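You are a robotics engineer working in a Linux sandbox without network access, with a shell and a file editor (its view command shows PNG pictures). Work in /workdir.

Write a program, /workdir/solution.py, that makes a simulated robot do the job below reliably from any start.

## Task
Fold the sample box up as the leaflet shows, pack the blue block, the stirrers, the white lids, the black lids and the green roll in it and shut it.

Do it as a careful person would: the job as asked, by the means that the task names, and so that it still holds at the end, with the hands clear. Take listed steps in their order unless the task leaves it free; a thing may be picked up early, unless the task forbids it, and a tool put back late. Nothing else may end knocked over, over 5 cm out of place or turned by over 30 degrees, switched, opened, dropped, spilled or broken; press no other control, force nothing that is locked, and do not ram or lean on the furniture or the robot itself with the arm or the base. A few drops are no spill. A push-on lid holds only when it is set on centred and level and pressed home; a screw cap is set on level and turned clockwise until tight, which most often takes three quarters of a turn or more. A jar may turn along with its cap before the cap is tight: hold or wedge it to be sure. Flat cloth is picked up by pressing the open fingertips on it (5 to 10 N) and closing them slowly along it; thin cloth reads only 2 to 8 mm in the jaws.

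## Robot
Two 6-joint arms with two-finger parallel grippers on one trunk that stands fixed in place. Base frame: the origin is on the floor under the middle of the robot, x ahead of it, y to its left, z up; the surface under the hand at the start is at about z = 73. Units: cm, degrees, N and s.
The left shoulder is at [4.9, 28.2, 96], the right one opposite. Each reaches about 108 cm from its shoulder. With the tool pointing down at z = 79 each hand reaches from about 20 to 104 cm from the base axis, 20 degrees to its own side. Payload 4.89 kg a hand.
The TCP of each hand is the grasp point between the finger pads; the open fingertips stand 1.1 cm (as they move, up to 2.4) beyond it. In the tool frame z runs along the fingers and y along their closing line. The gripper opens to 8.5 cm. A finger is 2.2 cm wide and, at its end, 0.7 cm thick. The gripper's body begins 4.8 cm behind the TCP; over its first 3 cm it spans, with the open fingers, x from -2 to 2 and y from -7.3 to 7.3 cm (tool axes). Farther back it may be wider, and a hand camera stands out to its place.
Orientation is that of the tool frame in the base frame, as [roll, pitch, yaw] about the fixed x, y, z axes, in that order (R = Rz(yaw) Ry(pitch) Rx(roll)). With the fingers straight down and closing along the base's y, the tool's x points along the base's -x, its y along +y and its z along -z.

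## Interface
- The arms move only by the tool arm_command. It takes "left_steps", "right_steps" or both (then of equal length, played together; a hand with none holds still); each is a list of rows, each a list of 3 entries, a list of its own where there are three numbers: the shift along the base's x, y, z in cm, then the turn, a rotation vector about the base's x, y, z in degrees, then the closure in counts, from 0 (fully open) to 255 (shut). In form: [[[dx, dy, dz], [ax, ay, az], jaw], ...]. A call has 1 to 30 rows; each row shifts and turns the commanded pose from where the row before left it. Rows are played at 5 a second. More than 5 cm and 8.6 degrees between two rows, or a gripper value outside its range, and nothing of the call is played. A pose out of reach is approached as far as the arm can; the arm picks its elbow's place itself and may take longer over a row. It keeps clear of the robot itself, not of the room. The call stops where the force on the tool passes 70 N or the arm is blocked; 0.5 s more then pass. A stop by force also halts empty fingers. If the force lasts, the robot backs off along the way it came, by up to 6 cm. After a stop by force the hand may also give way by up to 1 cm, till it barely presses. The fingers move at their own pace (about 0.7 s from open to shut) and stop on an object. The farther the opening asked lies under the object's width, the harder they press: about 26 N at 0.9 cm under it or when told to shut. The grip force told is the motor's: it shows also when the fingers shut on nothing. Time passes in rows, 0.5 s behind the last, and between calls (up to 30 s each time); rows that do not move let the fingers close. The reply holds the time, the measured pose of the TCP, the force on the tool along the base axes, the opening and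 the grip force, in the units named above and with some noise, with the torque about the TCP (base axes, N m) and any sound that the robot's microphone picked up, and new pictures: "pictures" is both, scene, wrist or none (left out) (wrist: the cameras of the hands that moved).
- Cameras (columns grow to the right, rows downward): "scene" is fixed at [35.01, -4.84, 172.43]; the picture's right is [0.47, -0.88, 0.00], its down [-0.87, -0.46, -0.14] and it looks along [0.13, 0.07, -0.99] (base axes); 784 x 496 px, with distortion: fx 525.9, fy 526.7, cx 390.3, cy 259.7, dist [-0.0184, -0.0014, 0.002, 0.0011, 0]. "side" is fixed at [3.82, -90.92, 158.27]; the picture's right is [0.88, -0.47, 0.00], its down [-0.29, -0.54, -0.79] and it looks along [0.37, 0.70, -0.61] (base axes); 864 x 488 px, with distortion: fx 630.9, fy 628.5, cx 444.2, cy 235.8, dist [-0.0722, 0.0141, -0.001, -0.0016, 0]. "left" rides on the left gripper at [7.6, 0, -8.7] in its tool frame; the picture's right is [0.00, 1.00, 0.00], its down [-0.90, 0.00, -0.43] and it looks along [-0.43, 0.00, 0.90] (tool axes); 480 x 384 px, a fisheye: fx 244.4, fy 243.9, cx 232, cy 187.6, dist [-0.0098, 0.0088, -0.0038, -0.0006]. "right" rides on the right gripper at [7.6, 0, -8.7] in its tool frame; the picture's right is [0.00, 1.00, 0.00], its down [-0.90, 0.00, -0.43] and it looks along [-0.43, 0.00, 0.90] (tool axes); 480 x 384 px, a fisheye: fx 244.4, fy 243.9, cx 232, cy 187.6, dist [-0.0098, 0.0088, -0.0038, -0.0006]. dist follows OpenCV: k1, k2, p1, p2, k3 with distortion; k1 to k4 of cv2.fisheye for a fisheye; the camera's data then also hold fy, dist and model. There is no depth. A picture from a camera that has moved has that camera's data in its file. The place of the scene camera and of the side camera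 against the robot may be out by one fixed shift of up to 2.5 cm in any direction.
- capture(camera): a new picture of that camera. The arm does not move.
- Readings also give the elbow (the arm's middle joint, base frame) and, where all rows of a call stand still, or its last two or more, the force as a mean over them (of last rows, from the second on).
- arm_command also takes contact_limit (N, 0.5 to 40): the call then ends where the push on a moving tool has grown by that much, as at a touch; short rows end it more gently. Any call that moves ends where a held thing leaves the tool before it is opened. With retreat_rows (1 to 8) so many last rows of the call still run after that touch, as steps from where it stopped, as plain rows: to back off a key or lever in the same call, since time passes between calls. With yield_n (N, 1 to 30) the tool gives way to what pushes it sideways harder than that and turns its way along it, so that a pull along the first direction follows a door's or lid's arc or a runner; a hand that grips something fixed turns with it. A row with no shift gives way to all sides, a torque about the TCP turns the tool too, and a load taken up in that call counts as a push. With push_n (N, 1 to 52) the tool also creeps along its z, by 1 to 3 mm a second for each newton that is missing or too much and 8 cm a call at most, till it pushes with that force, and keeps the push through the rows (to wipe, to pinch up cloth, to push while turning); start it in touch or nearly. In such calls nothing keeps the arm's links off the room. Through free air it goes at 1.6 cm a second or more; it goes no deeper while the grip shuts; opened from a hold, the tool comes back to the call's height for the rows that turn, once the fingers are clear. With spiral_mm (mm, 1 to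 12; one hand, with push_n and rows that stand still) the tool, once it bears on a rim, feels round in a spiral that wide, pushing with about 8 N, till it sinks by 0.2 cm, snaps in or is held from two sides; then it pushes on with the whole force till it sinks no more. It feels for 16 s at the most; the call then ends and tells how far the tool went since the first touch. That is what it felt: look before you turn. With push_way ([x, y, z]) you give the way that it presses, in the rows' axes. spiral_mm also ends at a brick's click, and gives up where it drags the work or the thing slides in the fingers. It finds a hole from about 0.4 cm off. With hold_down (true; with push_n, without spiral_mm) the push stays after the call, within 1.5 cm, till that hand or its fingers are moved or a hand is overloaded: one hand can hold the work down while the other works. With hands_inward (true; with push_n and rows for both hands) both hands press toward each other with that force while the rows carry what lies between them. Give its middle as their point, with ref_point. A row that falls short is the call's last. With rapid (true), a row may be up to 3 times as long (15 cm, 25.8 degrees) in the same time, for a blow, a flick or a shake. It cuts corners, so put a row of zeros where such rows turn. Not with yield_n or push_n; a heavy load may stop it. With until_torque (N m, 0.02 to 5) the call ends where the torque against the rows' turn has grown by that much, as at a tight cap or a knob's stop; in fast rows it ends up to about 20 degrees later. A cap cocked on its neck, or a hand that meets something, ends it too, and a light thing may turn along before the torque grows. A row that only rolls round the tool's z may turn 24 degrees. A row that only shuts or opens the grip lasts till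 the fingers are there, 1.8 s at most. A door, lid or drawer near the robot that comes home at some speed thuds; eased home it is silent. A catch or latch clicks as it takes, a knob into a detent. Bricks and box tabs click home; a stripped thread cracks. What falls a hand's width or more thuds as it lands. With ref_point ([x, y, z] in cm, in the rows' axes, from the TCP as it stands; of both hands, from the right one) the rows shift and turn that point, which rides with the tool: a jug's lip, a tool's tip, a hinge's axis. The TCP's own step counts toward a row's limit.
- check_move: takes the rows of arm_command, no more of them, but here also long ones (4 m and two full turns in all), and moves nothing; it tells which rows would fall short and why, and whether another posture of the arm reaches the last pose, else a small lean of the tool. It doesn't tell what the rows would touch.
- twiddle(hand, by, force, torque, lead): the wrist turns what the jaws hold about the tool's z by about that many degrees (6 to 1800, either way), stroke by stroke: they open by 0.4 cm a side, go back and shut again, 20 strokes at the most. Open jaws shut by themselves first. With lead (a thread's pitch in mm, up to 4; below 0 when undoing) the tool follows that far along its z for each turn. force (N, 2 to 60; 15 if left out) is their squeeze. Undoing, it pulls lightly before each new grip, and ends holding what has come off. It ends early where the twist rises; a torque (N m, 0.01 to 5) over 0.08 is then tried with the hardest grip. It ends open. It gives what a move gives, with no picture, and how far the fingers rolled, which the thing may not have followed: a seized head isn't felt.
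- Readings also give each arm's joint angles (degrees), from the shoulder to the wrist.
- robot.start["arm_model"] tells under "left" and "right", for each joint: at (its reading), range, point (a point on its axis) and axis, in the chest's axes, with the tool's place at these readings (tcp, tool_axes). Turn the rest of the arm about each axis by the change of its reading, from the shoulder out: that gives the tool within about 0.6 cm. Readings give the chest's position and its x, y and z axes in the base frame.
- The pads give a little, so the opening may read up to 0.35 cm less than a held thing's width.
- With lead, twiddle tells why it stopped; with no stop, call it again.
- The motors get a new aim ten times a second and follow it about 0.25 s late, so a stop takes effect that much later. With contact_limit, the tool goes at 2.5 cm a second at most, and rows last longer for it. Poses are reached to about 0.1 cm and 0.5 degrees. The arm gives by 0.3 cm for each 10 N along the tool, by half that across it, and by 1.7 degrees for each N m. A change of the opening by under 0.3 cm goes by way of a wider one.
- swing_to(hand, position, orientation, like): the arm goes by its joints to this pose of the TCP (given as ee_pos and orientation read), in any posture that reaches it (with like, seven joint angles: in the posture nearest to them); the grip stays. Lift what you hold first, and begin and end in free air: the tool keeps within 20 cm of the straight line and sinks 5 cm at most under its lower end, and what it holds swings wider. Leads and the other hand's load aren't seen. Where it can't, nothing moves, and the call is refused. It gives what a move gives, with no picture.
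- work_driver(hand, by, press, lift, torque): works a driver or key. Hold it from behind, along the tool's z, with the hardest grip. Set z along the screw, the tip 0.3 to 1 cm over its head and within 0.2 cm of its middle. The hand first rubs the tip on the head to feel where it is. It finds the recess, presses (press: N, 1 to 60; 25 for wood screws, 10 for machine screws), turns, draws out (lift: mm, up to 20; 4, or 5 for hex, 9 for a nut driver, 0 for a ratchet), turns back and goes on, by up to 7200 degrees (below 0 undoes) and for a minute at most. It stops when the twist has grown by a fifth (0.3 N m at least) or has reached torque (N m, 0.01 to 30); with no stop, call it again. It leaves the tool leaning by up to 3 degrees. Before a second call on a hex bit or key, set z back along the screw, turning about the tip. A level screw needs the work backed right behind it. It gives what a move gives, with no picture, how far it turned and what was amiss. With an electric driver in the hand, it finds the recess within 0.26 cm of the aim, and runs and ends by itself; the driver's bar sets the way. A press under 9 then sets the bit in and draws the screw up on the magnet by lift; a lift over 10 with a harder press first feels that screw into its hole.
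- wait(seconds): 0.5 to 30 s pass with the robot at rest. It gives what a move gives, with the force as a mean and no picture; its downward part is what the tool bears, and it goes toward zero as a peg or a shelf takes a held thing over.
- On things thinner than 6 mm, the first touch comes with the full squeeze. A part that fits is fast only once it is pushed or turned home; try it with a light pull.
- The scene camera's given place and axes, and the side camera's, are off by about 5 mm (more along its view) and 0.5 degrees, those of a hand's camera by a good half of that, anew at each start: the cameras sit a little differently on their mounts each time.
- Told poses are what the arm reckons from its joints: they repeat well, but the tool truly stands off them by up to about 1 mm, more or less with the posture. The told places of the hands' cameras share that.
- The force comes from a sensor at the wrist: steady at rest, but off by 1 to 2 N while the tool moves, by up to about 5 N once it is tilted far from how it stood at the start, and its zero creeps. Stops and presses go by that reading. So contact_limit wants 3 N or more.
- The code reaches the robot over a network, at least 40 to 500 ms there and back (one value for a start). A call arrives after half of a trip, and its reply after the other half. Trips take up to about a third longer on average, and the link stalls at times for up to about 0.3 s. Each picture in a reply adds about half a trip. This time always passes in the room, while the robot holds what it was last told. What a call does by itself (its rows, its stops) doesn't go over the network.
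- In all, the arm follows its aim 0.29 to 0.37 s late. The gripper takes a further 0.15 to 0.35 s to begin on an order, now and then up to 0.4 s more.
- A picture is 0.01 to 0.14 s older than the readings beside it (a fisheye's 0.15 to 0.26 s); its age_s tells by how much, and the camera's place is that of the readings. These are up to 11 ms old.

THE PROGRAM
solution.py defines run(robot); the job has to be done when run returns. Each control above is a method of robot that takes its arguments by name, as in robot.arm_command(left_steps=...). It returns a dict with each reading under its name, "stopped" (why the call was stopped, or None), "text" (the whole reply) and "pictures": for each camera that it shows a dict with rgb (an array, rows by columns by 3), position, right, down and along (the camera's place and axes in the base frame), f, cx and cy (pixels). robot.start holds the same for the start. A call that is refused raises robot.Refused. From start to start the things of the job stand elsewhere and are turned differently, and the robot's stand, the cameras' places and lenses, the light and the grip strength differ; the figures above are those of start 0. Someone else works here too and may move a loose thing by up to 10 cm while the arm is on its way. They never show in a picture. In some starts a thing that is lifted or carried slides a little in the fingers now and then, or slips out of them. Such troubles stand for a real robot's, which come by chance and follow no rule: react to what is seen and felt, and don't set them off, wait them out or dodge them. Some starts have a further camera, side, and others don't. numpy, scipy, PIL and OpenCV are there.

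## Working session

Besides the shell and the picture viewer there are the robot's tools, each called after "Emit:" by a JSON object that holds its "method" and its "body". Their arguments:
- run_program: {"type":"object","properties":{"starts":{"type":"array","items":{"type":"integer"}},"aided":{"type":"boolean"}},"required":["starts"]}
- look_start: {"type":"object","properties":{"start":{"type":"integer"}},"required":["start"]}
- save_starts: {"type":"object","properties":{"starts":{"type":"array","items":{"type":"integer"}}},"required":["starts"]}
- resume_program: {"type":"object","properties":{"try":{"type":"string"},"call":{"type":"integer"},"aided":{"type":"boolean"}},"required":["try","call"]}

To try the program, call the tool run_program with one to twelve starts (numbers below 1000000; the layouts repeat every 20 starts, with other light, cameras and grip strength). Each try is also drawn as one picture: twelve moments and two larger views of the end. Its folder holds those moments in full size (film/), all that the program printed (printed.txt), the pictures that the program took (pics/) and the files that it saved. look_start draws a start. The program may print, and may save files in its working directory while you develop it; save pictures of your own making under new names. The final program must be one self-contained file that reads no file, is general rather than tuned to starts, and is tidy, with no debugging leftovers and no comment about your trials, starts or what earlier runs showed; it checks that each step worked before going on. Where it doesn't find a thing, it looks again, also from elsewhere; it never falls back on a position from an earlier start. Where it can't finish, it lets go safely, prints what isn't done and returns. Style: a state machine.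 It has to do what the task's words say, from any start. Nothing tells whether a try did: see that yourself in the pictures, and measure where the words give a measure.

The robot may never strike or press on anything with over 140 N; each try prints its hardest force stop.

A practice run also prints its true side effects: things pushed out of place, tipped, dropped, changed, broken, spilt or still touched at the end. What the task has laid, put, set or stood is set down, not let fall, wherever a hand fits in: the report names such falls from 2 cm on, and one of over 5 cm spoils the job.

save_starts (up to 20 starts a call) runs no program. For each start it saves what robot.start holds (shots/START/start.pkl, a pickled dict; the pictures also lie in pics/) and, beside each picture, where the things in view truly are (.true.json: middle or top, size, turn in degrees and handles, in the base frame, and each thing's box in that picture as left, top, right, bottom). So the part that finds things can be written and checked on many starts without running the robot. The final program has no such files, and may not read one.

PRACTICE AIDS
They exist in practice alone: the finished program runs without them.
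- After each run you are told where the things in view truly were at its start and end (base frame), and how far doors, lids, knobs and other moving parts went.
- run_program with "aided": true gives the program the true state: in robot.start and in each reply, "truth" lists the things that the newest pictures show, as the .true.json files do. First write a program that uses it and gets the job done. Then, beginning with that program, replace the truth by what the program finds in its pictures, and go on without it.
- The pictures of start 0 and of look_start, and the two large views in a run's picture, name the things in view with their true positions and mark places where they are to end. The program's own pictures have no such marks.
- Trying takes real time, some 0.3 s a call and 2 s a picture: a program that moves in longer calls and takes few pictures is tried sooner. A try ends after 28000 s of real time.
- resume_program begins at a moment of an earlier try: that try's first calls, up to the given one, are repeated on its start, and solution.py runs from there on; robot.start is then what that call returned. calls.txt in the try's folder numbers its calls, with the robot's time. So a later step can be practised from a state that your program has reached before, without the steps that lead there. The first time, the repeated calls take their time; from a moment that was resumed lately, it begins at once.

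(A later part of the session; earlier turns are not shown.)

View /tmp/m0.png

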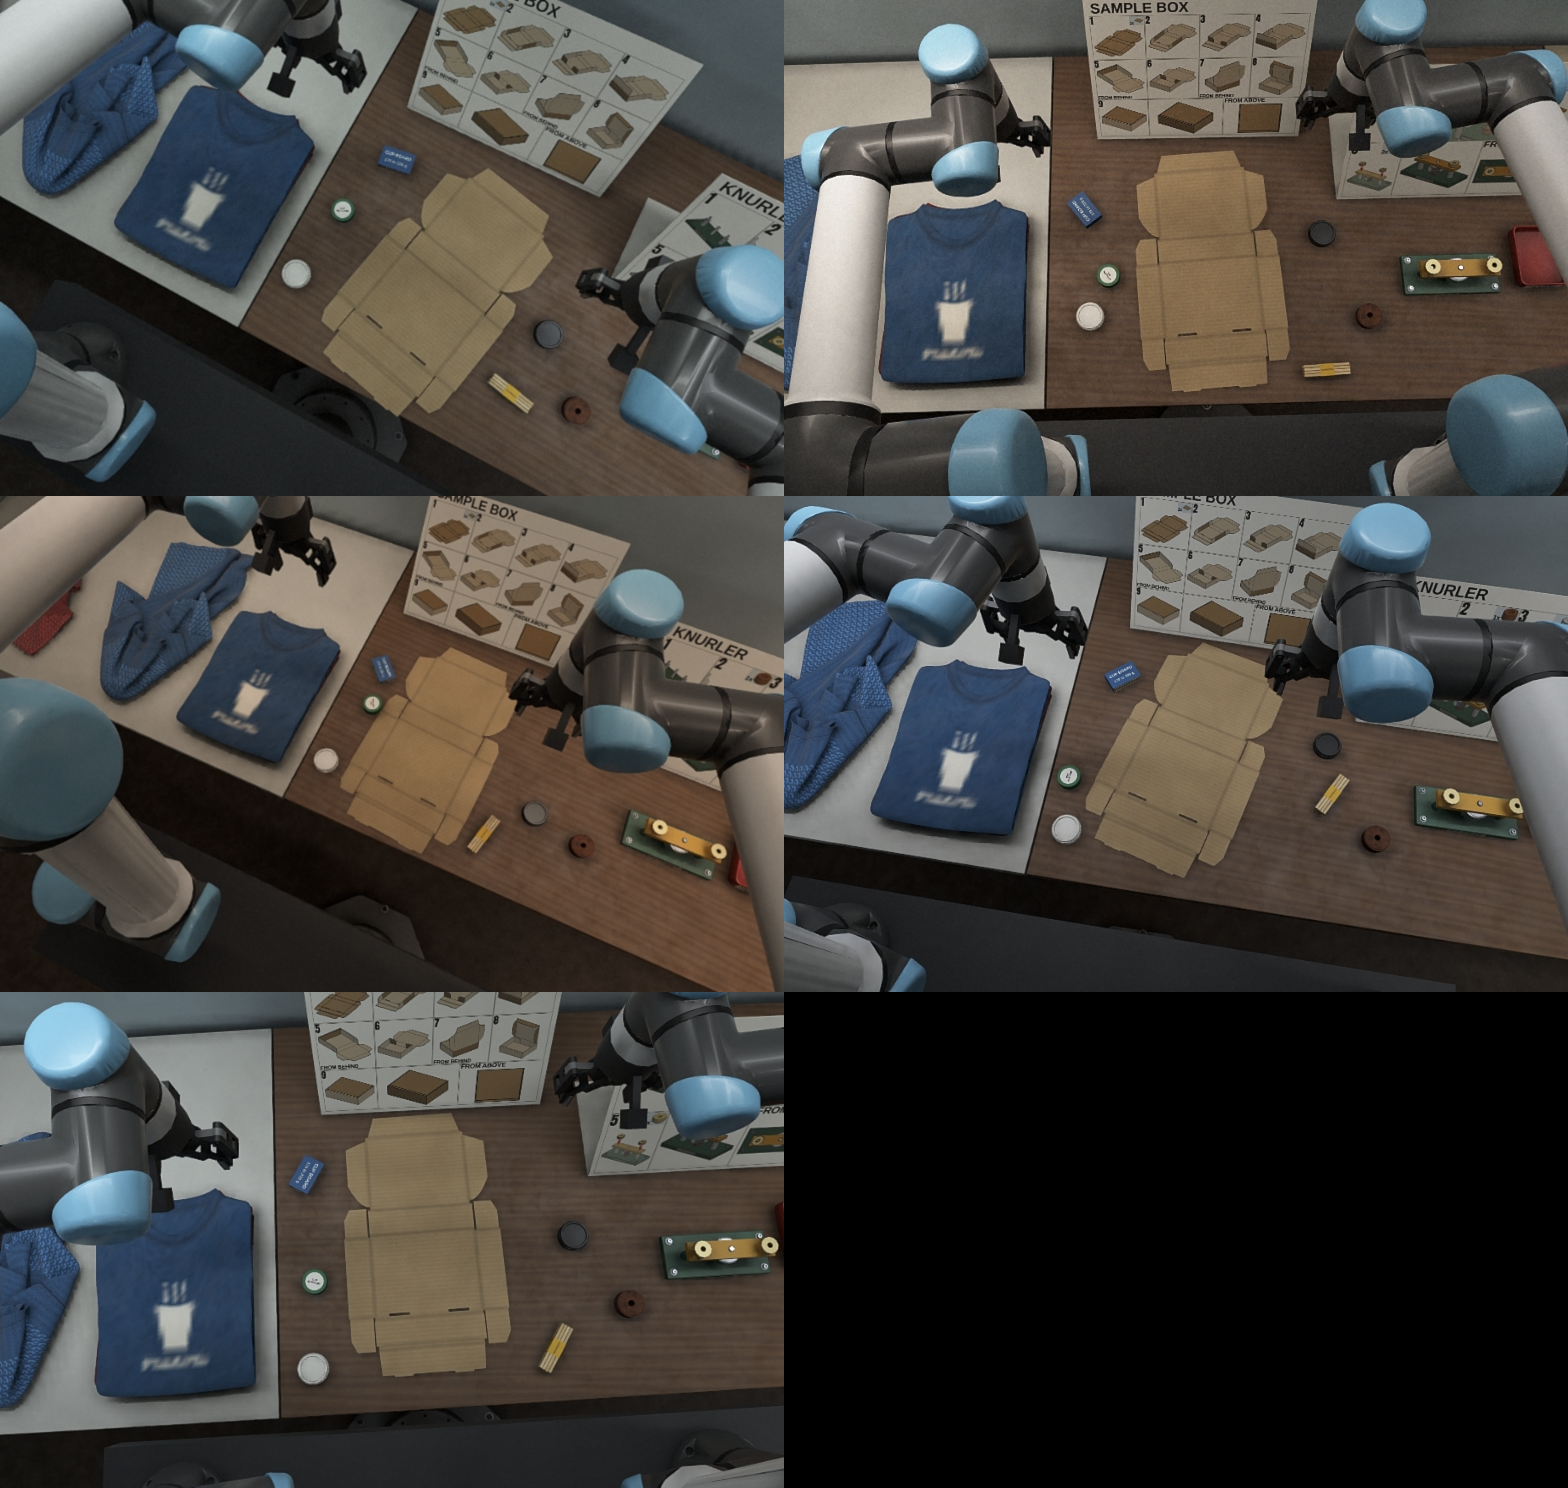

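View /tmp/m1.png

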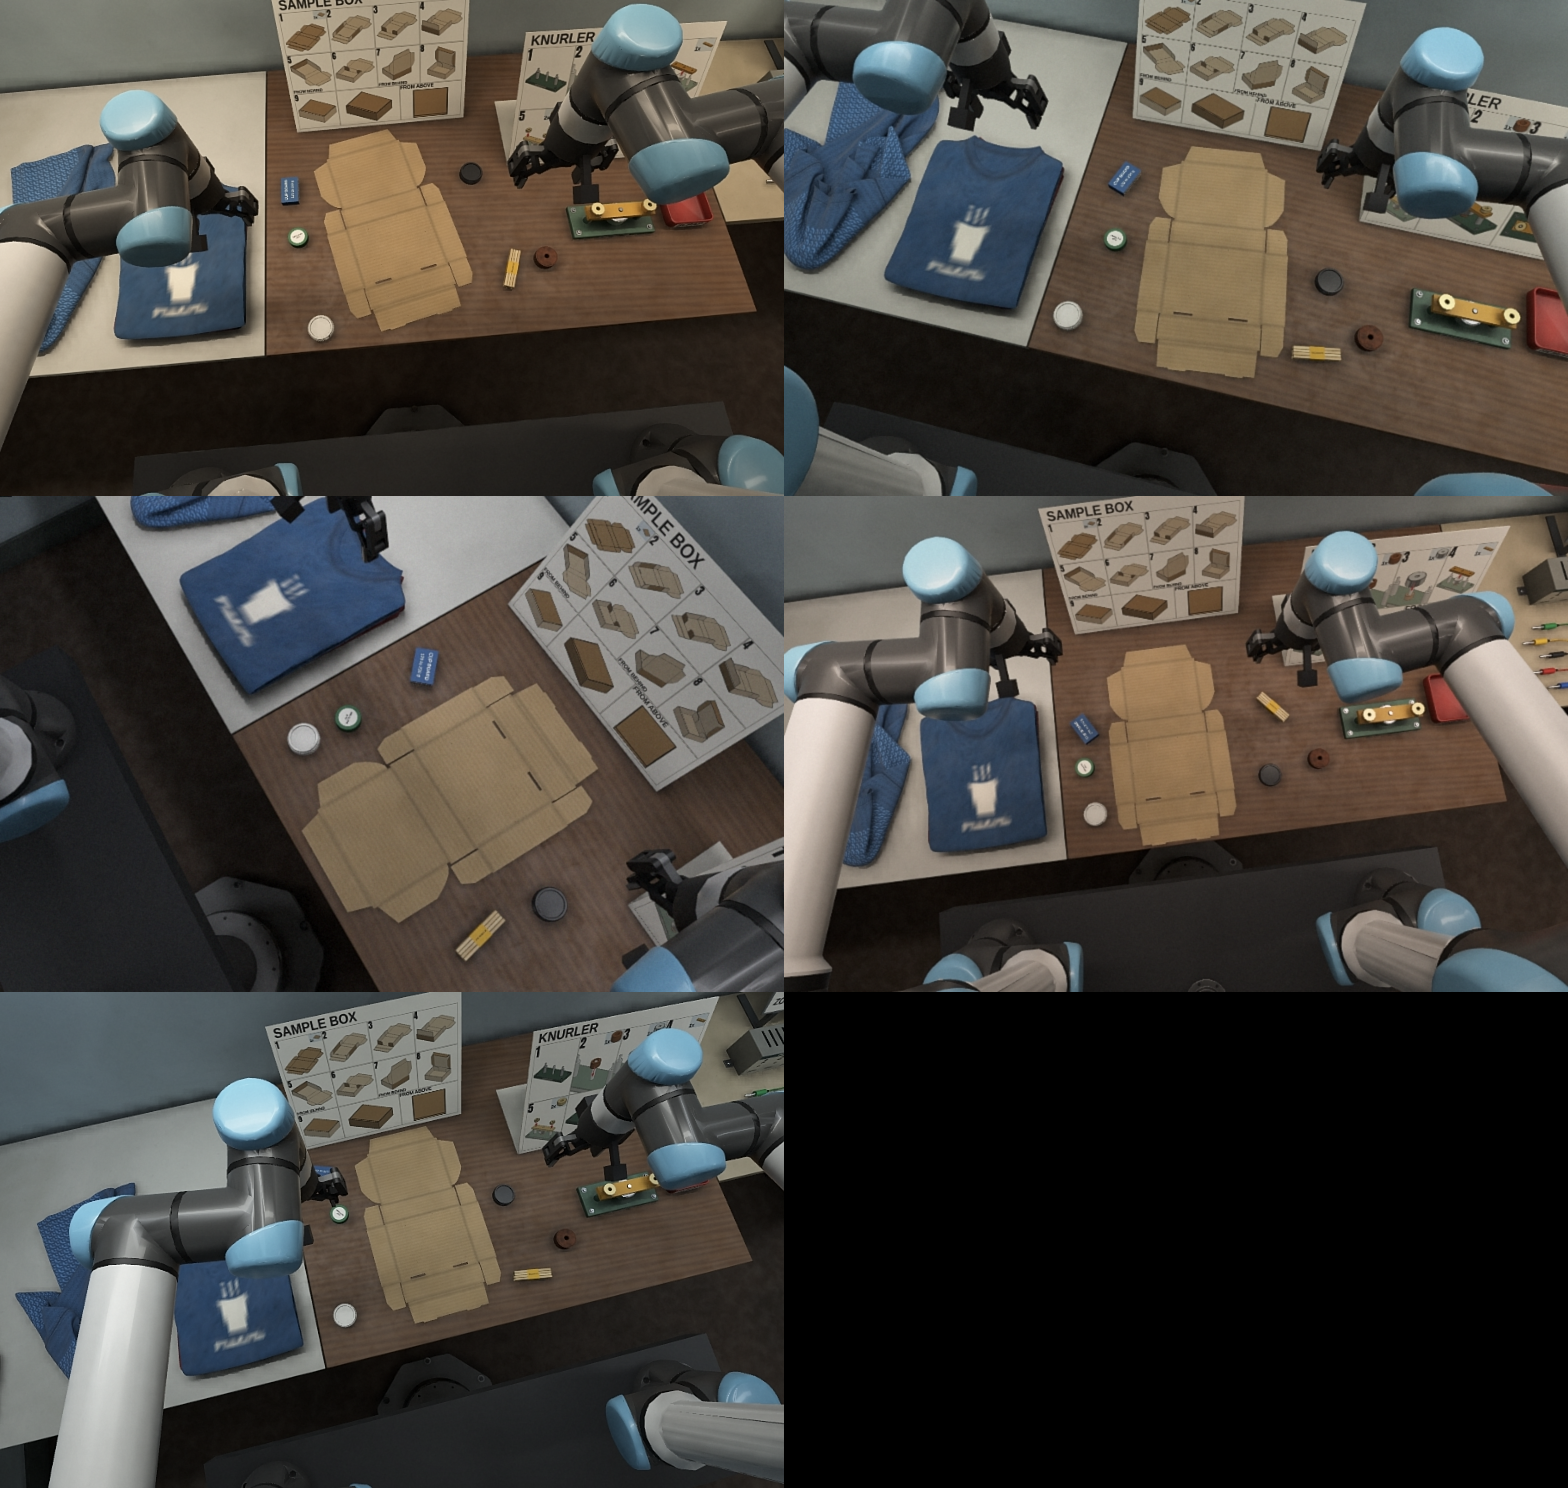

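View /tmp/m2.png

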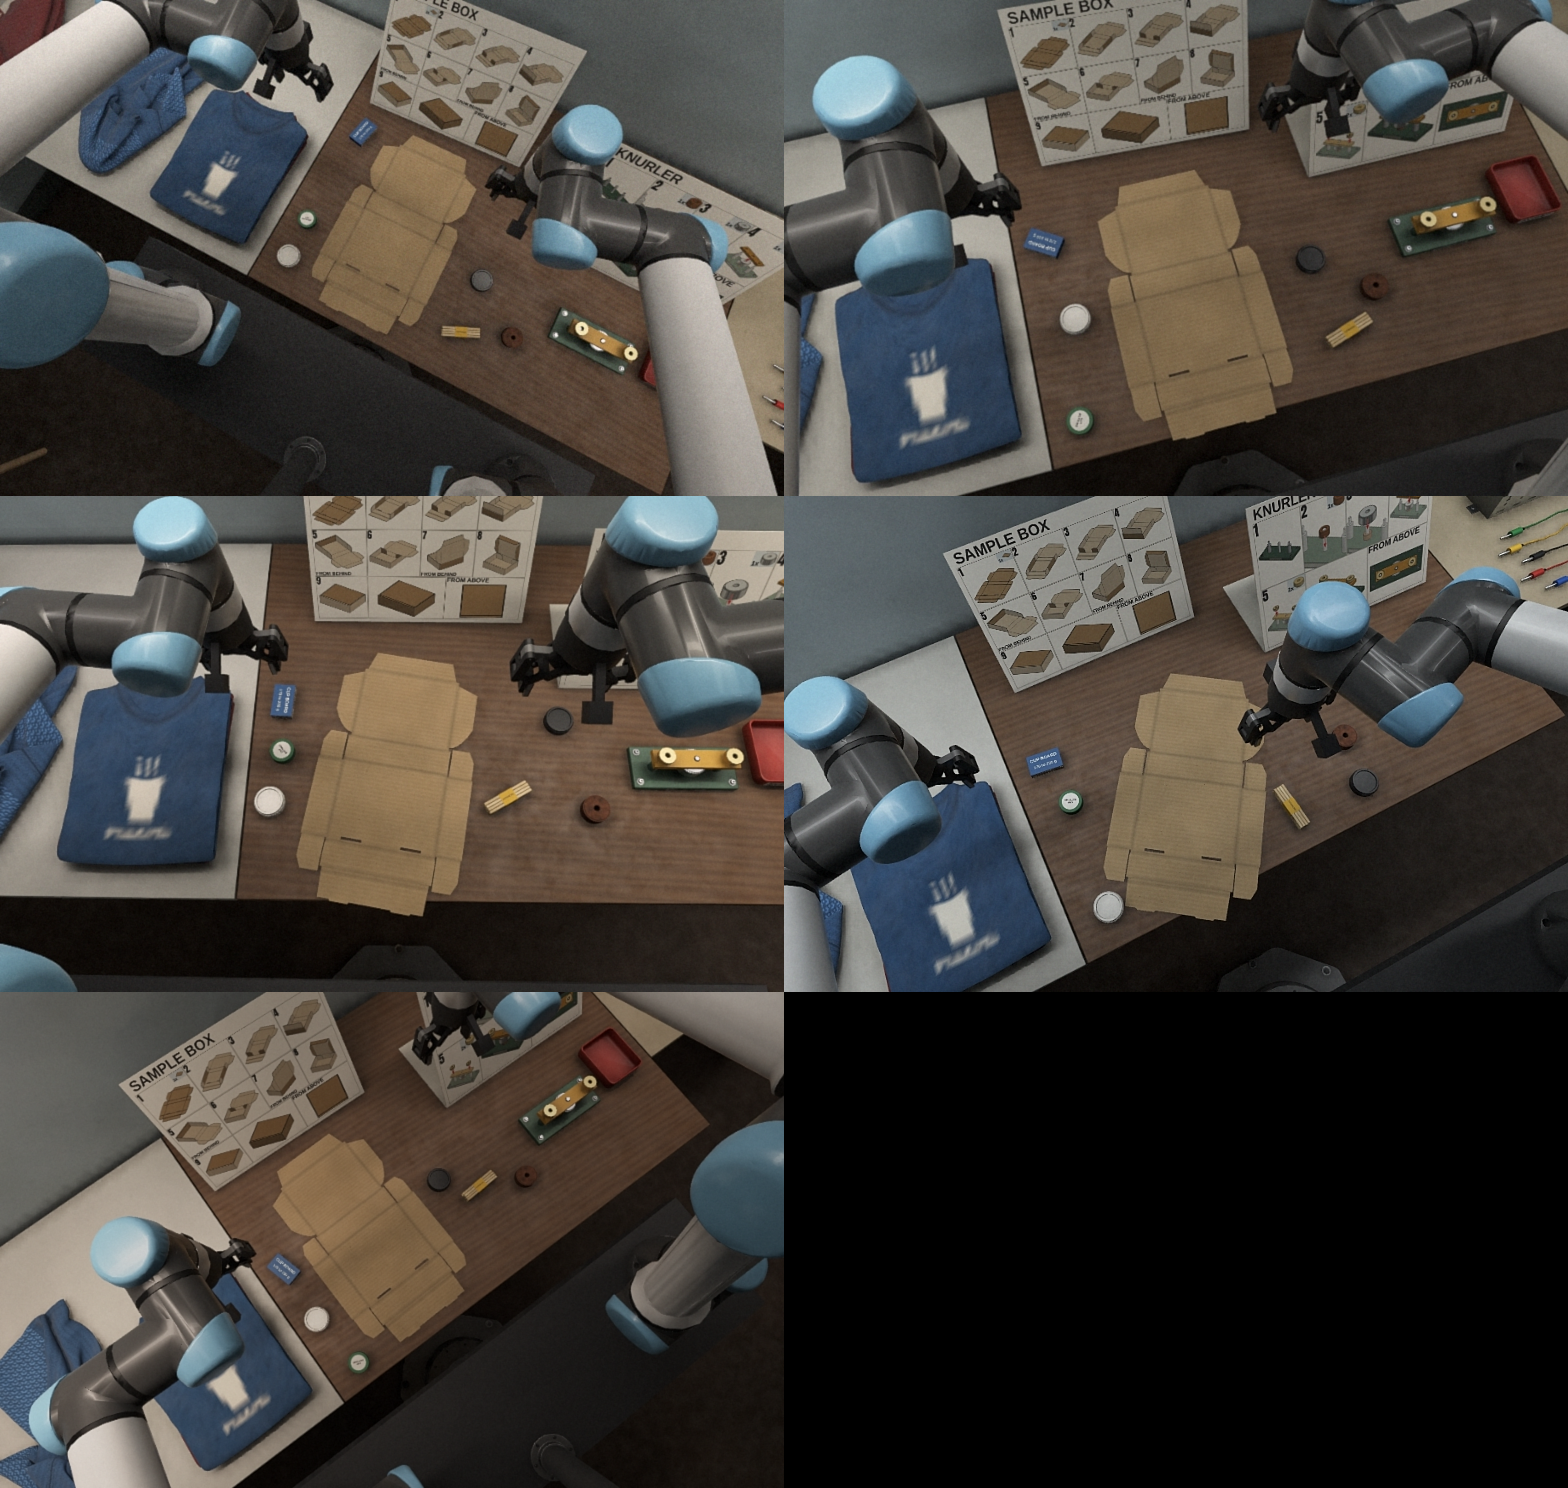

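View /tmp/m3.png

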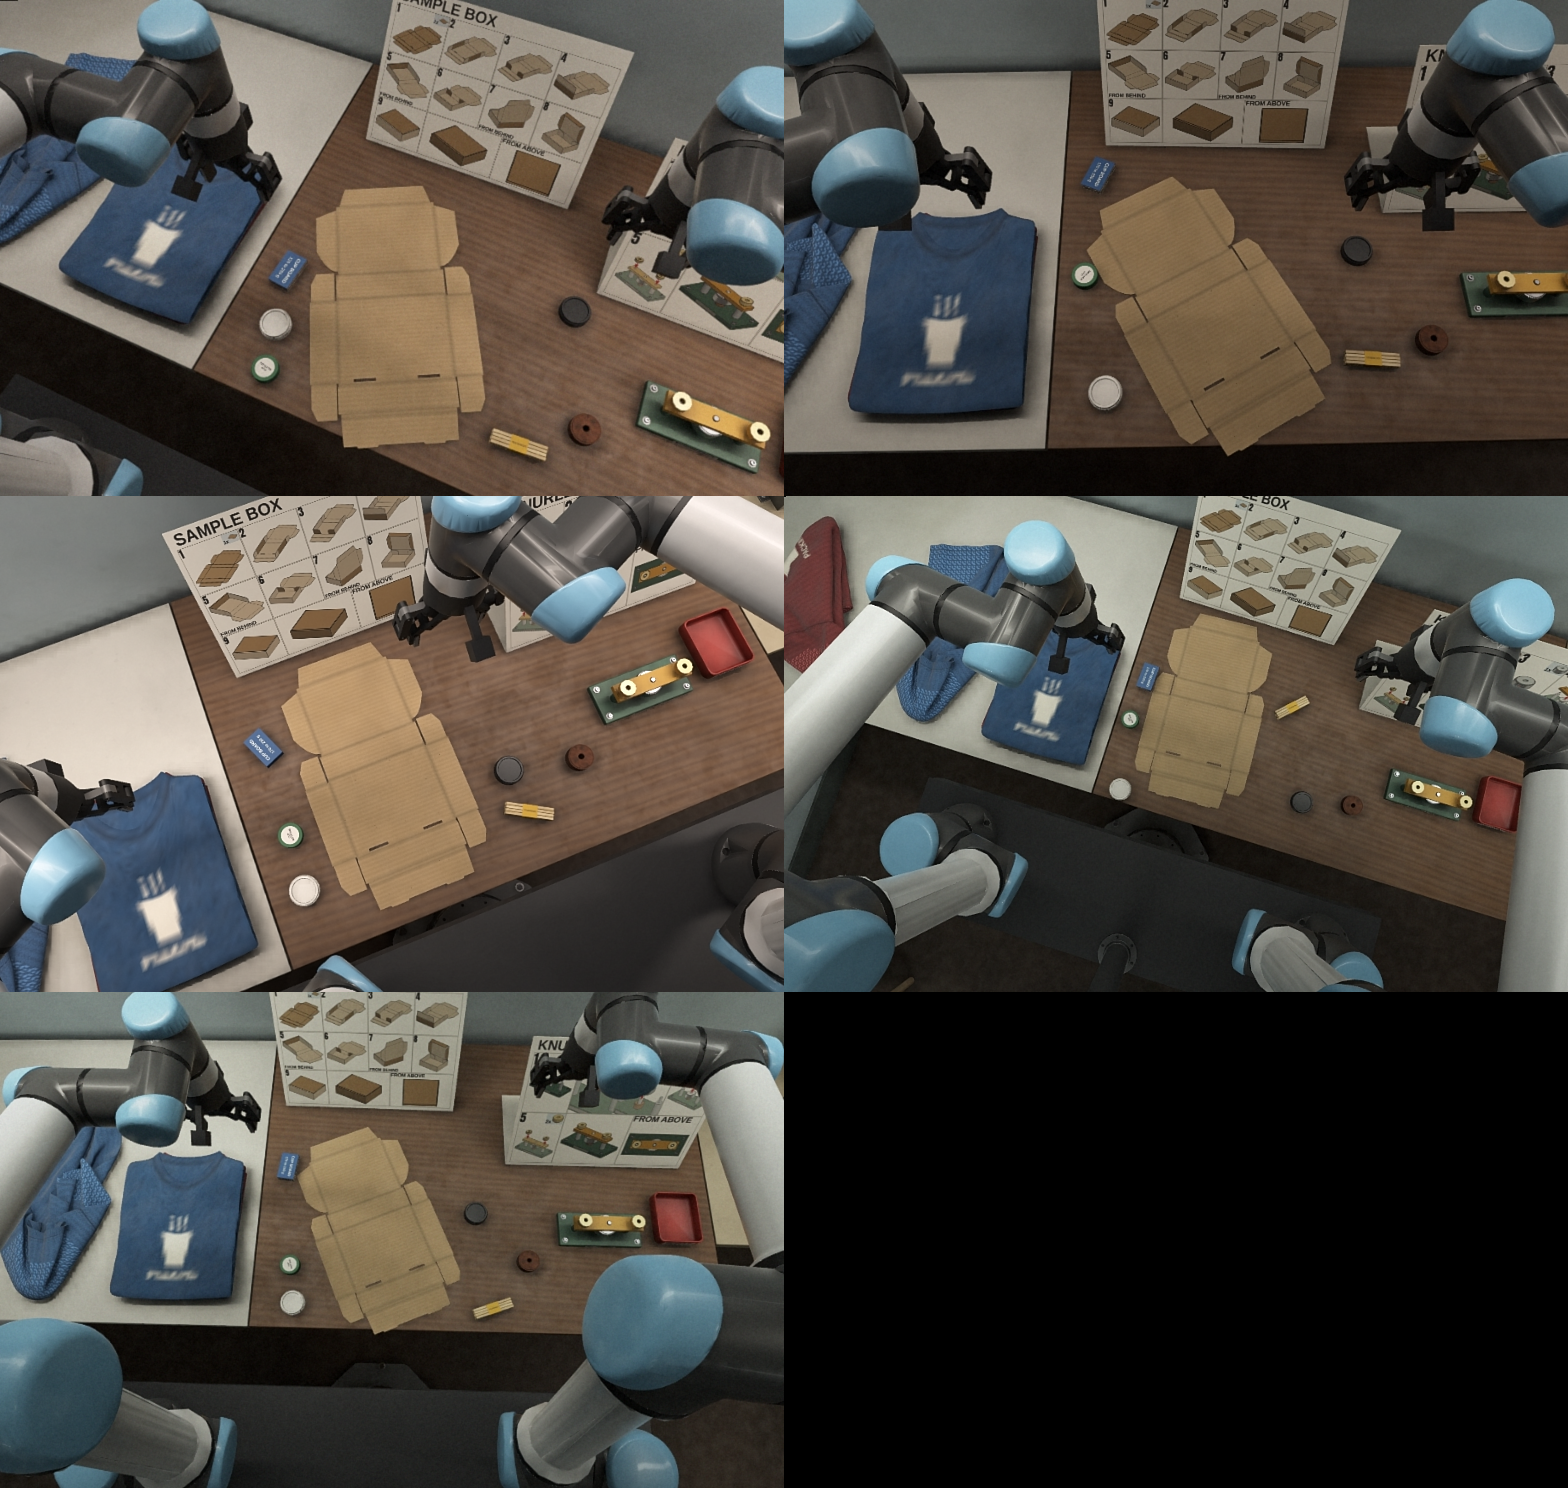

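```bash
mkdir -p /workdir/dev; cd /workdir; cat > dev/base.py <<'EOF'
import numpy as np, cv2
from scipy.spatial.transform import Rotation as Rot

def rpy(o): return Rot.from_euler('xyz', o, degrees=True).as_matrix()
def rv(v): return Rot.from_rotvec(np.radians(v)).as_matrix()
DOWN = np.diag([-1., 1., -1.])
def unit(v):
    v = np.asarray(v, float); return v/np.linalg.norm(v)

def project(cam, P):
    P = np.asarray(P, float) - np.asarray(cam['position'])
    x, y, z = P @ np.asarray(cam['right']), P @ np.asarray(cam['down']), P @ np.asarray(cam['along'])
    d = cam['dist']
    if cam['model'] == 'fisheye':
        r = np.hypot(x, y) + 1e-9
        th = np.arctan2(r, z); t2 = th*th
        s = th*(1+t2*(d[0]+t2*(d[1]+t2*(d[2]+t2*d[3]))))/r
        u, v = x*s, y*s
    else:
        x, y = x/z, y/z
        r2 = x*x+y*y
        k = 1+r2*(d[0]+r2*(d[1]+r2*d[4]))
        u = x*k+2*d[2]*x*y+d[3]*(r2+2*x*x)
        v = y*k+d[2]*(r2+2*y*y)+2*d[3]*x*y
    return np.stack([cam['f']*u+cam['cx'], cam['fy']*v+cam['cy']], -1)

def plane_view(cam, origin, ex, ey, w, h, res):
    i, j = np.meshgrid(np.arange(w), np.arange(h))
    P = np.asarray(origin, float) + res*(i[..., None]*np.asarray(ex, float)+j[..., None]*np.asarray(ey, float))
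    uv = project(cam, P).astype(np.float32)
    return cv2.remap(cam['rgb'], uv[..., 0], uv[..., 1], cv2.INTER_CUBIC)

class Bot:
    def __init__(s, robot):
        s.r = robot; s.last = robot.start
        s.jaw = {h: int(np.clip(round(255*(1-s.last[h+'_grip_width']/8.52)),0,255)) for h in ('left', 'right')}
        s.cmd = {h: s.pose(h) for h in ('left', 'right')}
    def pose(s, h): return np.array(s.last[h+'_ee_pos'], float), rpy(s.last[h+'_orientation'])
    def move(s, h, p, R, jaw=None, step=4., ang=8., **kw):
        p0, R0 = s.cmd[h]
        if jaw is not None: s.jaw[h] = jaw
        d = np.asarray(p, float)-p0; w = np.degrees(Rot.from_matrix(R@R0.T).as_rotvec())
        n = max(1, int(np.ceil(max(np.linalg.norm(d)/step, np.linalg.norm(w)/ang))))
        rows = [[list(d/n), list(w/n), s.jaw[h]]]*n
        for k in range(0, n, 30):
            s.last = s.r.arm_command(**{h+'_steps': rows[k:k+30]}, **kw)
        s.cmd[h] = (np.asarray(p, float), R)
        return s.last
EOF
cat > dev/e1.py <<'EOF'
def run(robot):
    b = Bot(robot)
    print(robot.start['truth'])
    # leaflet close-ups with the right hand; camera 7.6 along tool x, -8.7 along z
    def campose(c, pitch):
        R = rv([0, -pitch, 0]) @ DOWN
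        return np.array(c)-R@np.array([7.6, 0, -8.7]), R
    for z, x in ((100, 66), (92, 62.5), (86, 59)):
        for y in ((-16, -7, 2, 11) ):
            p, R = campose([x-1, y, z+2], 45)
            r = b.move('right', p, R, jaw=0, pictures='none')
            print(r['text'])
            r = robot.capture(camera='right')
    for c in ([30,-8,96],[30,8,96],[42,8,96],[42,-8,96],[54,-8,96],[54,8,96],[18,0,96]):
        p, R = campose(c, 0)
        r = b.move('right', p, R, jaw=0, pictures='none')
        r = robot.capture(camera='right')
        print(r['text'])
EOF
cat dev/base.py dev/e1.py > solution.py
cat shots/4/pics/*.true.json | python3 -c "
import sys,re
print(re.findall(r'\{\"name\": \"leaflet.*?\}',sys.stdin.read()))"
python3 - <<'EOF'
import sys; sys.path.insert(0,'/workdir/dev')
from base import *
import pickle
from PIL import Image
s=pickle.load(open('/workdir/shots/15/start.pkl','rb'))
im=s['pictures']['scene']['rgb'][0:220,350:650]
Image.fromarray(im).resize((1500,1100),Image.BICUBIC).save('/tmp/a.png')
EOF
```

```text
['{"name": "leaflet", "centre": [68.6, -51.5, 86.3], "size": [42.0, 19.3, 26.5], "yaw": -90.0, "tilt": 0, "foot_top_z": [73.0, 99.5], "box": [-43, 160, 14, 250]}', '{"name": "leaflet", "centre": [83.7, -2.2, 86.3], "size": [42.0, 19.3, 26.5], "yaw": -90.0, "tilt": 0, "foot_top_z": [73.0, 99.5], "box": [-30, 209, 185, 384]}', '{"name": "leaflet", "centre": [68.6, -51.5, 86.3], "size": [42.0, 19.3, 26.5], "yaw": -90.0, "tilt": 0, "foot_top_z": [73.0, 99.5], "box": [-41, 107, 198, 362]}', '{"name": "leaflet", "centre": [83.7, -2.2, 86.3], "size": [42.0, 19.3, 26.5], "yaw": -90.0, "tilt": 0, "foot_top_z": [73.0, 99.5], "box": [233, 196, 495, 403]}', '{"name": "leaflet", "centre": [68.6, -51.5, 86.3], "size": [42.0, 19.3, 26.5], "yaw": -90.0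, "tilt": 0, "foot_top_z": [73.0, 99.5], "box": [574, 20, 803, 185]}', '{"name": "leaflet", "centre": [83.7, -2.2, 86.3], "size": [42.0, 19.3, 26.5], "yaw": -90.0, "tilt": 0, "foot_top_z": [73.0, 99.5], "box": [303, -5, 563, 123]}', '{"name": "leaflet", "centre": [68.6, -51.5, 86.3], "size": [42.0, 19.3, 26.5], "yaw": -90.0, "tilt": 0, "foot_top_z": [73.0, 99.5], "box": [640, 192, 901, 498]}', '{"name": "leaflet", "centre": [83.7, -2.2, 86.3], "size": [42.0, 19.3, 26.5], "yaw": -90.0, "tilt": 0, "foot_top_z": [73.0, 99.5], "box": [535, 43, 811, 316]}']
```

View /tmp/a.png

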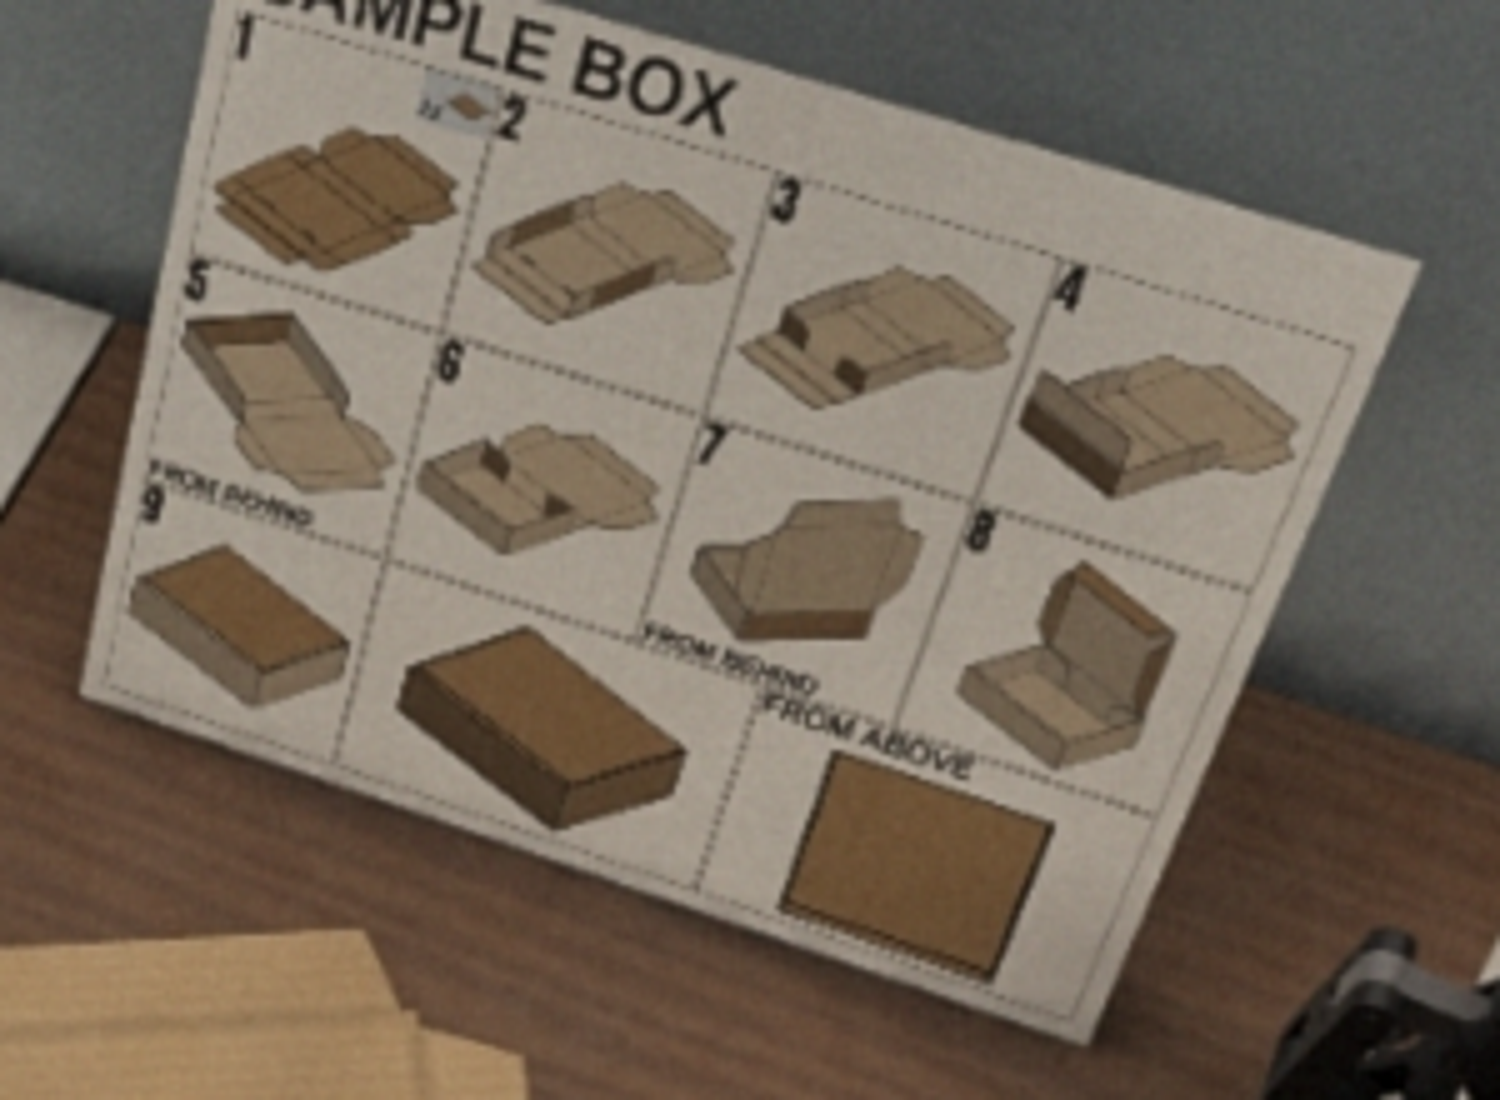

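Emit:
{"method": "run_program", "body": {"starts": [4], "aided": true}}

```text
start 4: the program ran to its end; ended at 34 s after 38 calls; force stops 0; side effects: none; picture: runs/002_start4/film.png
truly, at the start (base frame, cm): sample box middle [42.5, 1.1, 73.1], turned -89.0 degrees; blue block middle [62.1, 22.0, 73.8], turned 149.0 degrees; sample box inside top [42.7, 1.1, 73.3], turned -89.0 degrees; stirrers middle [27.8, -20.6, 73.8], turned 146.0 degrees; white lids middle [26.8, 22.0, 73.8], turned -41.0 degrees; black lids middle [47.7, -26.2, 73.8], turned 142.0 degrees; green roll middle [42.0, 21.1, 73.8], turned -106.0 degrees; sample box right lid wing middle [62.5, -9.6, 73.1], turned to 0.0 degrees (shut 90.0, open 0.0); sample box right back ear middle [52.6, -10.7, 73.1], turned to 0.0 degrees (shut 90.0, open 0.0); leaflet middle [68.6, -51.5, 86.3], turned -90.0 degrees; folded blue t-shirt middle [43.1, 45.8, 75.9], turned -89.0 degrees; leaflet middle [83.7, -2.2, 86.3], turned -90.0 degrees; folded red t-shirt middle [43.8, 46.1, 73.9], turned -91.0 degrees; sample box right side middle [42.7, -10.9, 73.1], turned to 0.0 degrees (shut 90.0, open 0.0); brass thumb nut middle [42.7, -45.7, 79.9], turned -90.0 degrees; sample box lid middle [62.0, 1.4, 73.1], turned to 0.0 degrees (shut 90.0, open 0.0)
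truly, at the end (base frame, cm): sample box middle [42.5, 1.1, 73.1], turned -89.0 degrees; blue block middle [62.1, 22.0, 73.8], turned 149.0 degrees; sample box inside top [42.7, 1.1, 73.3], turned -89.0 degrees; stirrers middle [27.8, -20.6, 73.8], turned 146.0 degrees; white lids middle [26.8, 22.0, 73.8], turned -41.0 degrees; black lids middle [47.7, -26.2, 73.8], turned 142.0 degrees; green roll middle [42.0, 21.1, 73.8], turned -106.0 degrees; sample box inner wall middle [27.1, 0.9, 73.1], turned to 0.0 degrees (shut 90.0, open 0.0); sample box wall top middle [29.8, 0.9, 73.1], turned to -0.0 degrees (shut 90.0, open 0.0); sample box front wall middle [32.5, 1.0, 73.1], turned to -0.0 degrees (shut 90.0, open 0.0); sample box right front ear middle [32.4, -11.0, 73.1], turned to -0.0 degrees (shut 90.0, open 0.0); sample box left front ear middle [32.1, 13.0, 73.1], turned to -0.0 degrees (shut 90.0, open 0.0); sample box right side middle [42.7, -10.9, 73.1], turned to 0.0 degrees (shut 90.0, open 0.0); sample box left side middle [42.3, 13.1, 73.1], turned to 0.0 degrees (shut 90.0, open 0.0); sample box back wall middle [52.5, 1.3, 73.1], turned to -0.0 degrees (shut 90.0, open 0.0); sample box right back ear middle [52.6, -10.7, 73.1], turned to 0.0 degrees (shut 90.0, open 0.0)
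truly, parts that move: sample box right lid wing turns from 90 (shut) to 0 (open) degrees: 0 at the start, 0 to 0 on the way, 0 at the end; sample box right back ear turns from 90 (shut) to 0 (open) degrees: 0 at the start, 0 to 0 on the way, 0 at the end; sample box right side turns from 90 (shut) to 0 (open) degrees: 0 at the start, 0 to 0 on the way, 0 at the end; sample box lid turns from 90 (shut) to 0 (open) degrees: 0 at the start, 0 to 0 on the way, 0 at the end; sample box lid flap turns from 90 (shut) to 0 (open) degrees: 0 at the start, 0 to 0 on the way, 0 at the end; sample box left back ear turns from 90 (shut) to 0 (open) degrees: 0 at the start, 0 to 0 on the way, 0 at the end; sample box left lid wing turns from 90 (shut) to 0 (open) degrees: 0 at the start, 0 to 0 on the way, 0 at the end; sample box back wall turns from 90 (shut) to 0 (open) degrees: -0 at the start, -0 to -0 on the way, -0 at the end
.01]
right joints allow a turn about the tool's z of: [160.0, -180.0]
chest position: [-0.02, -0.02, 96.0]
chest axes: [[1.0, -0.0001, 0.0], [0.0001, 1.0, 0.0001], [0.0, -0.0001, 1.0]]
t: 17.3
left_ee_pos: [54.21, 33.14, 104.42]
left_orientation: [180.0, 0.0, -180.0]
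left_ft_force: [0.3, 0.0, 0.0]
left_wrist_torque: [-0.02, 0.04, 0.0]
left_grip_width: 8.53
left_grip_force: 0.0
left_joint angles: [-5.4, -1.1, 0.0, 105.6, 104.6, 90.0, -5.4]
left_elbow: [5.3, 41.19, 138.5]
right_ee_pos: [69.5, -7.05, 87.23]
right_orientation: [-179.8, 45.1, -180.0]
right_ft_force: [-0.1, -1.8, 1.0]
right_wrist_torque: [0.17, 0.04, 0.16]
right_grip_width: 8.53
right_grip_force: 0.0
right_joint angles: [23.7, 38.2, 0.0, 106.1, 186.8, 106.7, 17.2]
right_elbow: [29.8, -30.8, 129.4]
right joints allow a turn about the tool's z of: [150.0, -190.0]
chest position: [-0.02, -0.01, 96.0]
chest axes: [[1.0, 0.0001, 0.0], [-0.0001, 1.0, 0.0], [0.0, 0.0, 1.0]]
t: 18.8
left_ee_pos: [54.21, 33.14, 104.42]
left_orientation: [180.0, 0.0, -180.0]
left_ft_force: [0.4, -0.1, -0.1]
left_wrist_torque: [0.0, 0.06, 0.01]
left_grip_width: 8.53
left_grip_force: 0.0
left_joint angles: [-5.4, -1.1, 0.0, 105.6, 104.6, 90.0, -5.4]
left_elbow: [5.3, 41.19, 138.5]
right_ee_pos: [69.49, 1.93, 87.18]
right_orientation: [-179.9, 45.1, -180.0]
right_ft_force: [-0.8, -1.7, 1.2]
right_wrist_torque: [0.16, -0.02, 0.15]
right_grip_width: 8.53
right_grip_force: 0.0
right_joint angles: [31.4, 42.8, 0.0, 95.7, 179.1, 111.8, 23.3]
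right_elbow: [30.31, -26.3, 127.2]
right joints allow a turn about the tool's z of: [150.0, -190.0]
chest position: [-0.02, -0.01, 96.0]
chest axes: [[1.0, 0.0001, 0.0], [-0.0001, 1.0, 0.0], [0.0, 0.0, 1.0]]
t: 20.3
left_ee_pos: [54.2, 33.15, 104.43]
left_orientation: [180.0, 0.0, -180.0]
left_ft_force: [0.1, 0.2, 0.0]
left_wrist_torque: [-0.05, 0.01, 0.01]
left_grip_width: 8.53
left_grip_force: 0.1
left_joint angles: [-5.4, -1.1, 0.0, 105.6, 104.6, 90.0, -5.4]
left_elbow: [5.3, 41.19, 138.5]
right_ee_pos: [69.47, 10.96, 87.25]
right_orientation: [-179.8, 45.1, -180.0]
right_ft_force: [-0.1, -1.4, 0.4]
right_wrist_torque: [0.11, -0.03, 0.11]
right_grip_width: 8.53
right_grip_force: 0.0
right_joint angles: [37.9, 48.6, 0.0, 82.8, 169.7, 115.9, 28.8]
right_elbow: [30.71, -21.9, 124.1]
right joints allow a turn about the tool's z of: [140.0, -200.0]
chest position: [-0.02, 0.0, 96.0]
chest axes: [[1.0, 0.0001, 0.0], [-0.0001, 1.0, 0.0], [0.0, 0.0, 1.0]]
taken
taken
taken
taken
taken
taken
taken
```

```bash
cd /workdir; ls runs/002_start4 runs/002_start4/*/ ; head -c 3000 runs/002_start4/printed.txt; head -20 runs/002_start4/calls.txt
```

```text
runs/002_start4:
calls.txt
film
film.png
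pics
printed.txt
solution.py

runs/002_start4/film/:
00_0s.png
01_5s.png
02_5s.png
03_10s.png
04_16s.png
05_16s.png
06_23s.png
07_23s.png
08_28s.png
09_34s.png
10_34s.png
11_34s.png

runs/002_start4/pics/:
000_left.json
000_left.png
000_right.json
000_right.png
000_scene.json
000_scene.png
000_side.json
000_side.png
002_right.json
002_right.png
004_right.json
004_right.png
006_right.json
006_right.png
009_right.json
009_right.png
011_right.json
011_right.png
014_right.json
014_right.png
016_right.json
016_right.png
018_right.json
018_right.png
021_right.json
021_right.png
023_right.json
023_right.png
025_right.json
025_right.png
027_right.json
027_right.png
030_right.json
030_right.png
032_right.json
032_right.png
034_right.json
034_right.png
036_right.json
036_right.png
039_right.json
039_right.png
041_right.json
041_right.png
044_right.json
044_right.png
[{'name': 'sample box', 'centre': [42.5, 1.1, 73.1], 'size': [19.3, 15.3, 0.3], 'yaw': -89.0, 'tilt': 0, 'foot_top_z': [73.0, 73.3]}, {'name': 'blue block', 'centre': [62.1, 22.0, 73.8], 'size': [6.5, 4.0, 1.6], 'yaw': 149.0, 'tilt': 0, 'foot_top_z': [73.0, 74.6]}, {'name': 'sample box inside', 'top': [42.7, 1.1, 73.3], 'size': [16.6, 11.6], 'yaw': -89.0}, {'name': 'stirrers', 'centre': [27.8, -20.6, 73.8], 'size': [9.0, 2.3, 1.7], 'yaw': 146.0, 'tilt': 0, 'foot_top_z': [73.0, 74.7]}, {'name': 'white lids', 'centre': [26.8, 22.0, 73.8], 'size': [5.4, 5.4, 1.7], 'yaw': -41.0, 'tilt': 0, 'foot_top_z': [73.0, 74.7]}, {'name': 'black lids', 'centre': [47.7, -26.2, 73.8], 'size': [5.4, 5.4, 1.7], 'yaw': 142.0, 'tilt': 0, 'foot_top_z': [73.0, 74.7]}, {'name': 'green roll', 'centre': [42.0, 21.1, 73.8], 'size': [4.5, 4.5, 1.7], 'yaw': -106.0, 'tilt': 0, 'foot_top_z': [73.0, 74.7]}, {'name': 'sample box right lid wing', 'centre':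 [62.5, -9.6, 73.1], 'handles': [[63.6, -10.9, 73.1]], 'moves': 'turns', 'axis': [-1.0, -0.01, 0.0], 'pivot': [62.2, -7.8, 73.1], 'now': 0.0, 'shut_open': [90.0, 0.0]}, {'name': 'sample box right back ear', 'centre': [52.6, -10.7, 73.1], 'handles': [[54.6, -10.3, 73.1]], 'moves': 'turns', 'axis': [0.01, -1.0, 0.0], 'pivot': [50.0, -10.8, 73.1], 'now': 0.0, 'shut_open': [90.0, 0.0]}, {'name': 'leaflet', 'centre': [68.6, -51.5, 86.3], 'size': [42.0, 19.3, 26.5], 'yaw': -90.0, 'tilt': 0, 'foot_top_z': [73.0, 99.5]}, {'name': 'folded blue t-shirt', 'centre': [43.1, 45.8, 75.9], 'size': [28.6, 37.2, 2.0], 'yaw': -89.0, 'tilt': 0, 'foot_top_z': [74.6, 77.1]}, {'name': 'leaflet', 'centre': [83.7, -2.2, 86.3], 'size': [42.0, 19.3, 26.5], 'yaw': -90.0, 'tilt': 0, 'foot_top_z': [73.0, 99.5]}, {'name': 'folded red t-shirt', 'centre': [43.8, 46.1, 73.9], 'size': [28.6, 37.2, 2.0], 'yaw': -91.0, 'tilt': 0, 'foot_top_z': [72.6, 75.2]}, {'name': 'sample box right side', 'centre': [42.7, -10.9, 73.1], 'moves': 'turns', 'axis': [-1.0, -0.01, 0.0], 'pivot': [42.6, -8.5, 73.1], 'now': 0.0, 'shut_open': [90.0, 0.0]}, {'name': 'brass thumb nut', 'centre': [42.7, -45.7, 79.9], 'size': [3.0, 3.0, 1.6], 'yaw': -90.0, 'tilt': 0, 'foot_top_z': [79.1, 80.7]}, {'name': 'sample box lid', 'centre': [62.0, 1.4, 73.1], 'moves': 'turns', 'axis': [0.01, -1.0, 0.0], 'pivot': [54.9, 1.3, 73.1], 'now': 0.0, 'shut_open': [90.0, 0.0]}]
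t: 2.0
left_ee_pos: [54.22, 33.12, 104.42]
left_orientation: [180.0, 0.0, -180.0]
left_ft_force: [0.3, -0.1, 0.0]
left_wrist_torque: [0.01, 0.04, 0.01]
left_grip_width: 8.53
left_grip_force: 0.1
left_joint angles: [-5.4, -1.1, 0.0, 105.6, 104.6, 90.0, -5.4]
left_elbow: [5.3, 41.19, 138.5]
right_ee_pos: [76.43, -16.01, 101.26]
right_orientation: [-179.9, 44.6, -180.0]
right_ft_force: [-0.5, -1.1, 0.6]
right_wrist_torque: [0.07, -0.05, 0.08]
right_grip_width: 8.53
right_grip_force: 0.1
right_joint angles: [12.9, 26.0, 0.0, 99.2, 169.1, 99.1, 9.3]
right_elbow: [24.01, -37.1, 134.22]
right joints allow a turn about the tool's z of: [160.0, 1 2.0 s arm_command
2 2.0 s capture
3 3.5 s arm_command
4 3.6 s capture
5 5.0 s arm_command
6 5.1 s capture
7 6.5 s arm_command
8 6.6 s capture
9 9.0 s arm_command
10 9.1 s capture
11 10.5 s arm_command
12 10.6 s capture
13 12.0 s arm_command
14 12.1 s capture
15 13.6 s arm_command
16 13.6 s capture
17 15.8 s arm_command
18 15.9 s capture
19 17.3 s arm_command
20 17.4 s capture
```

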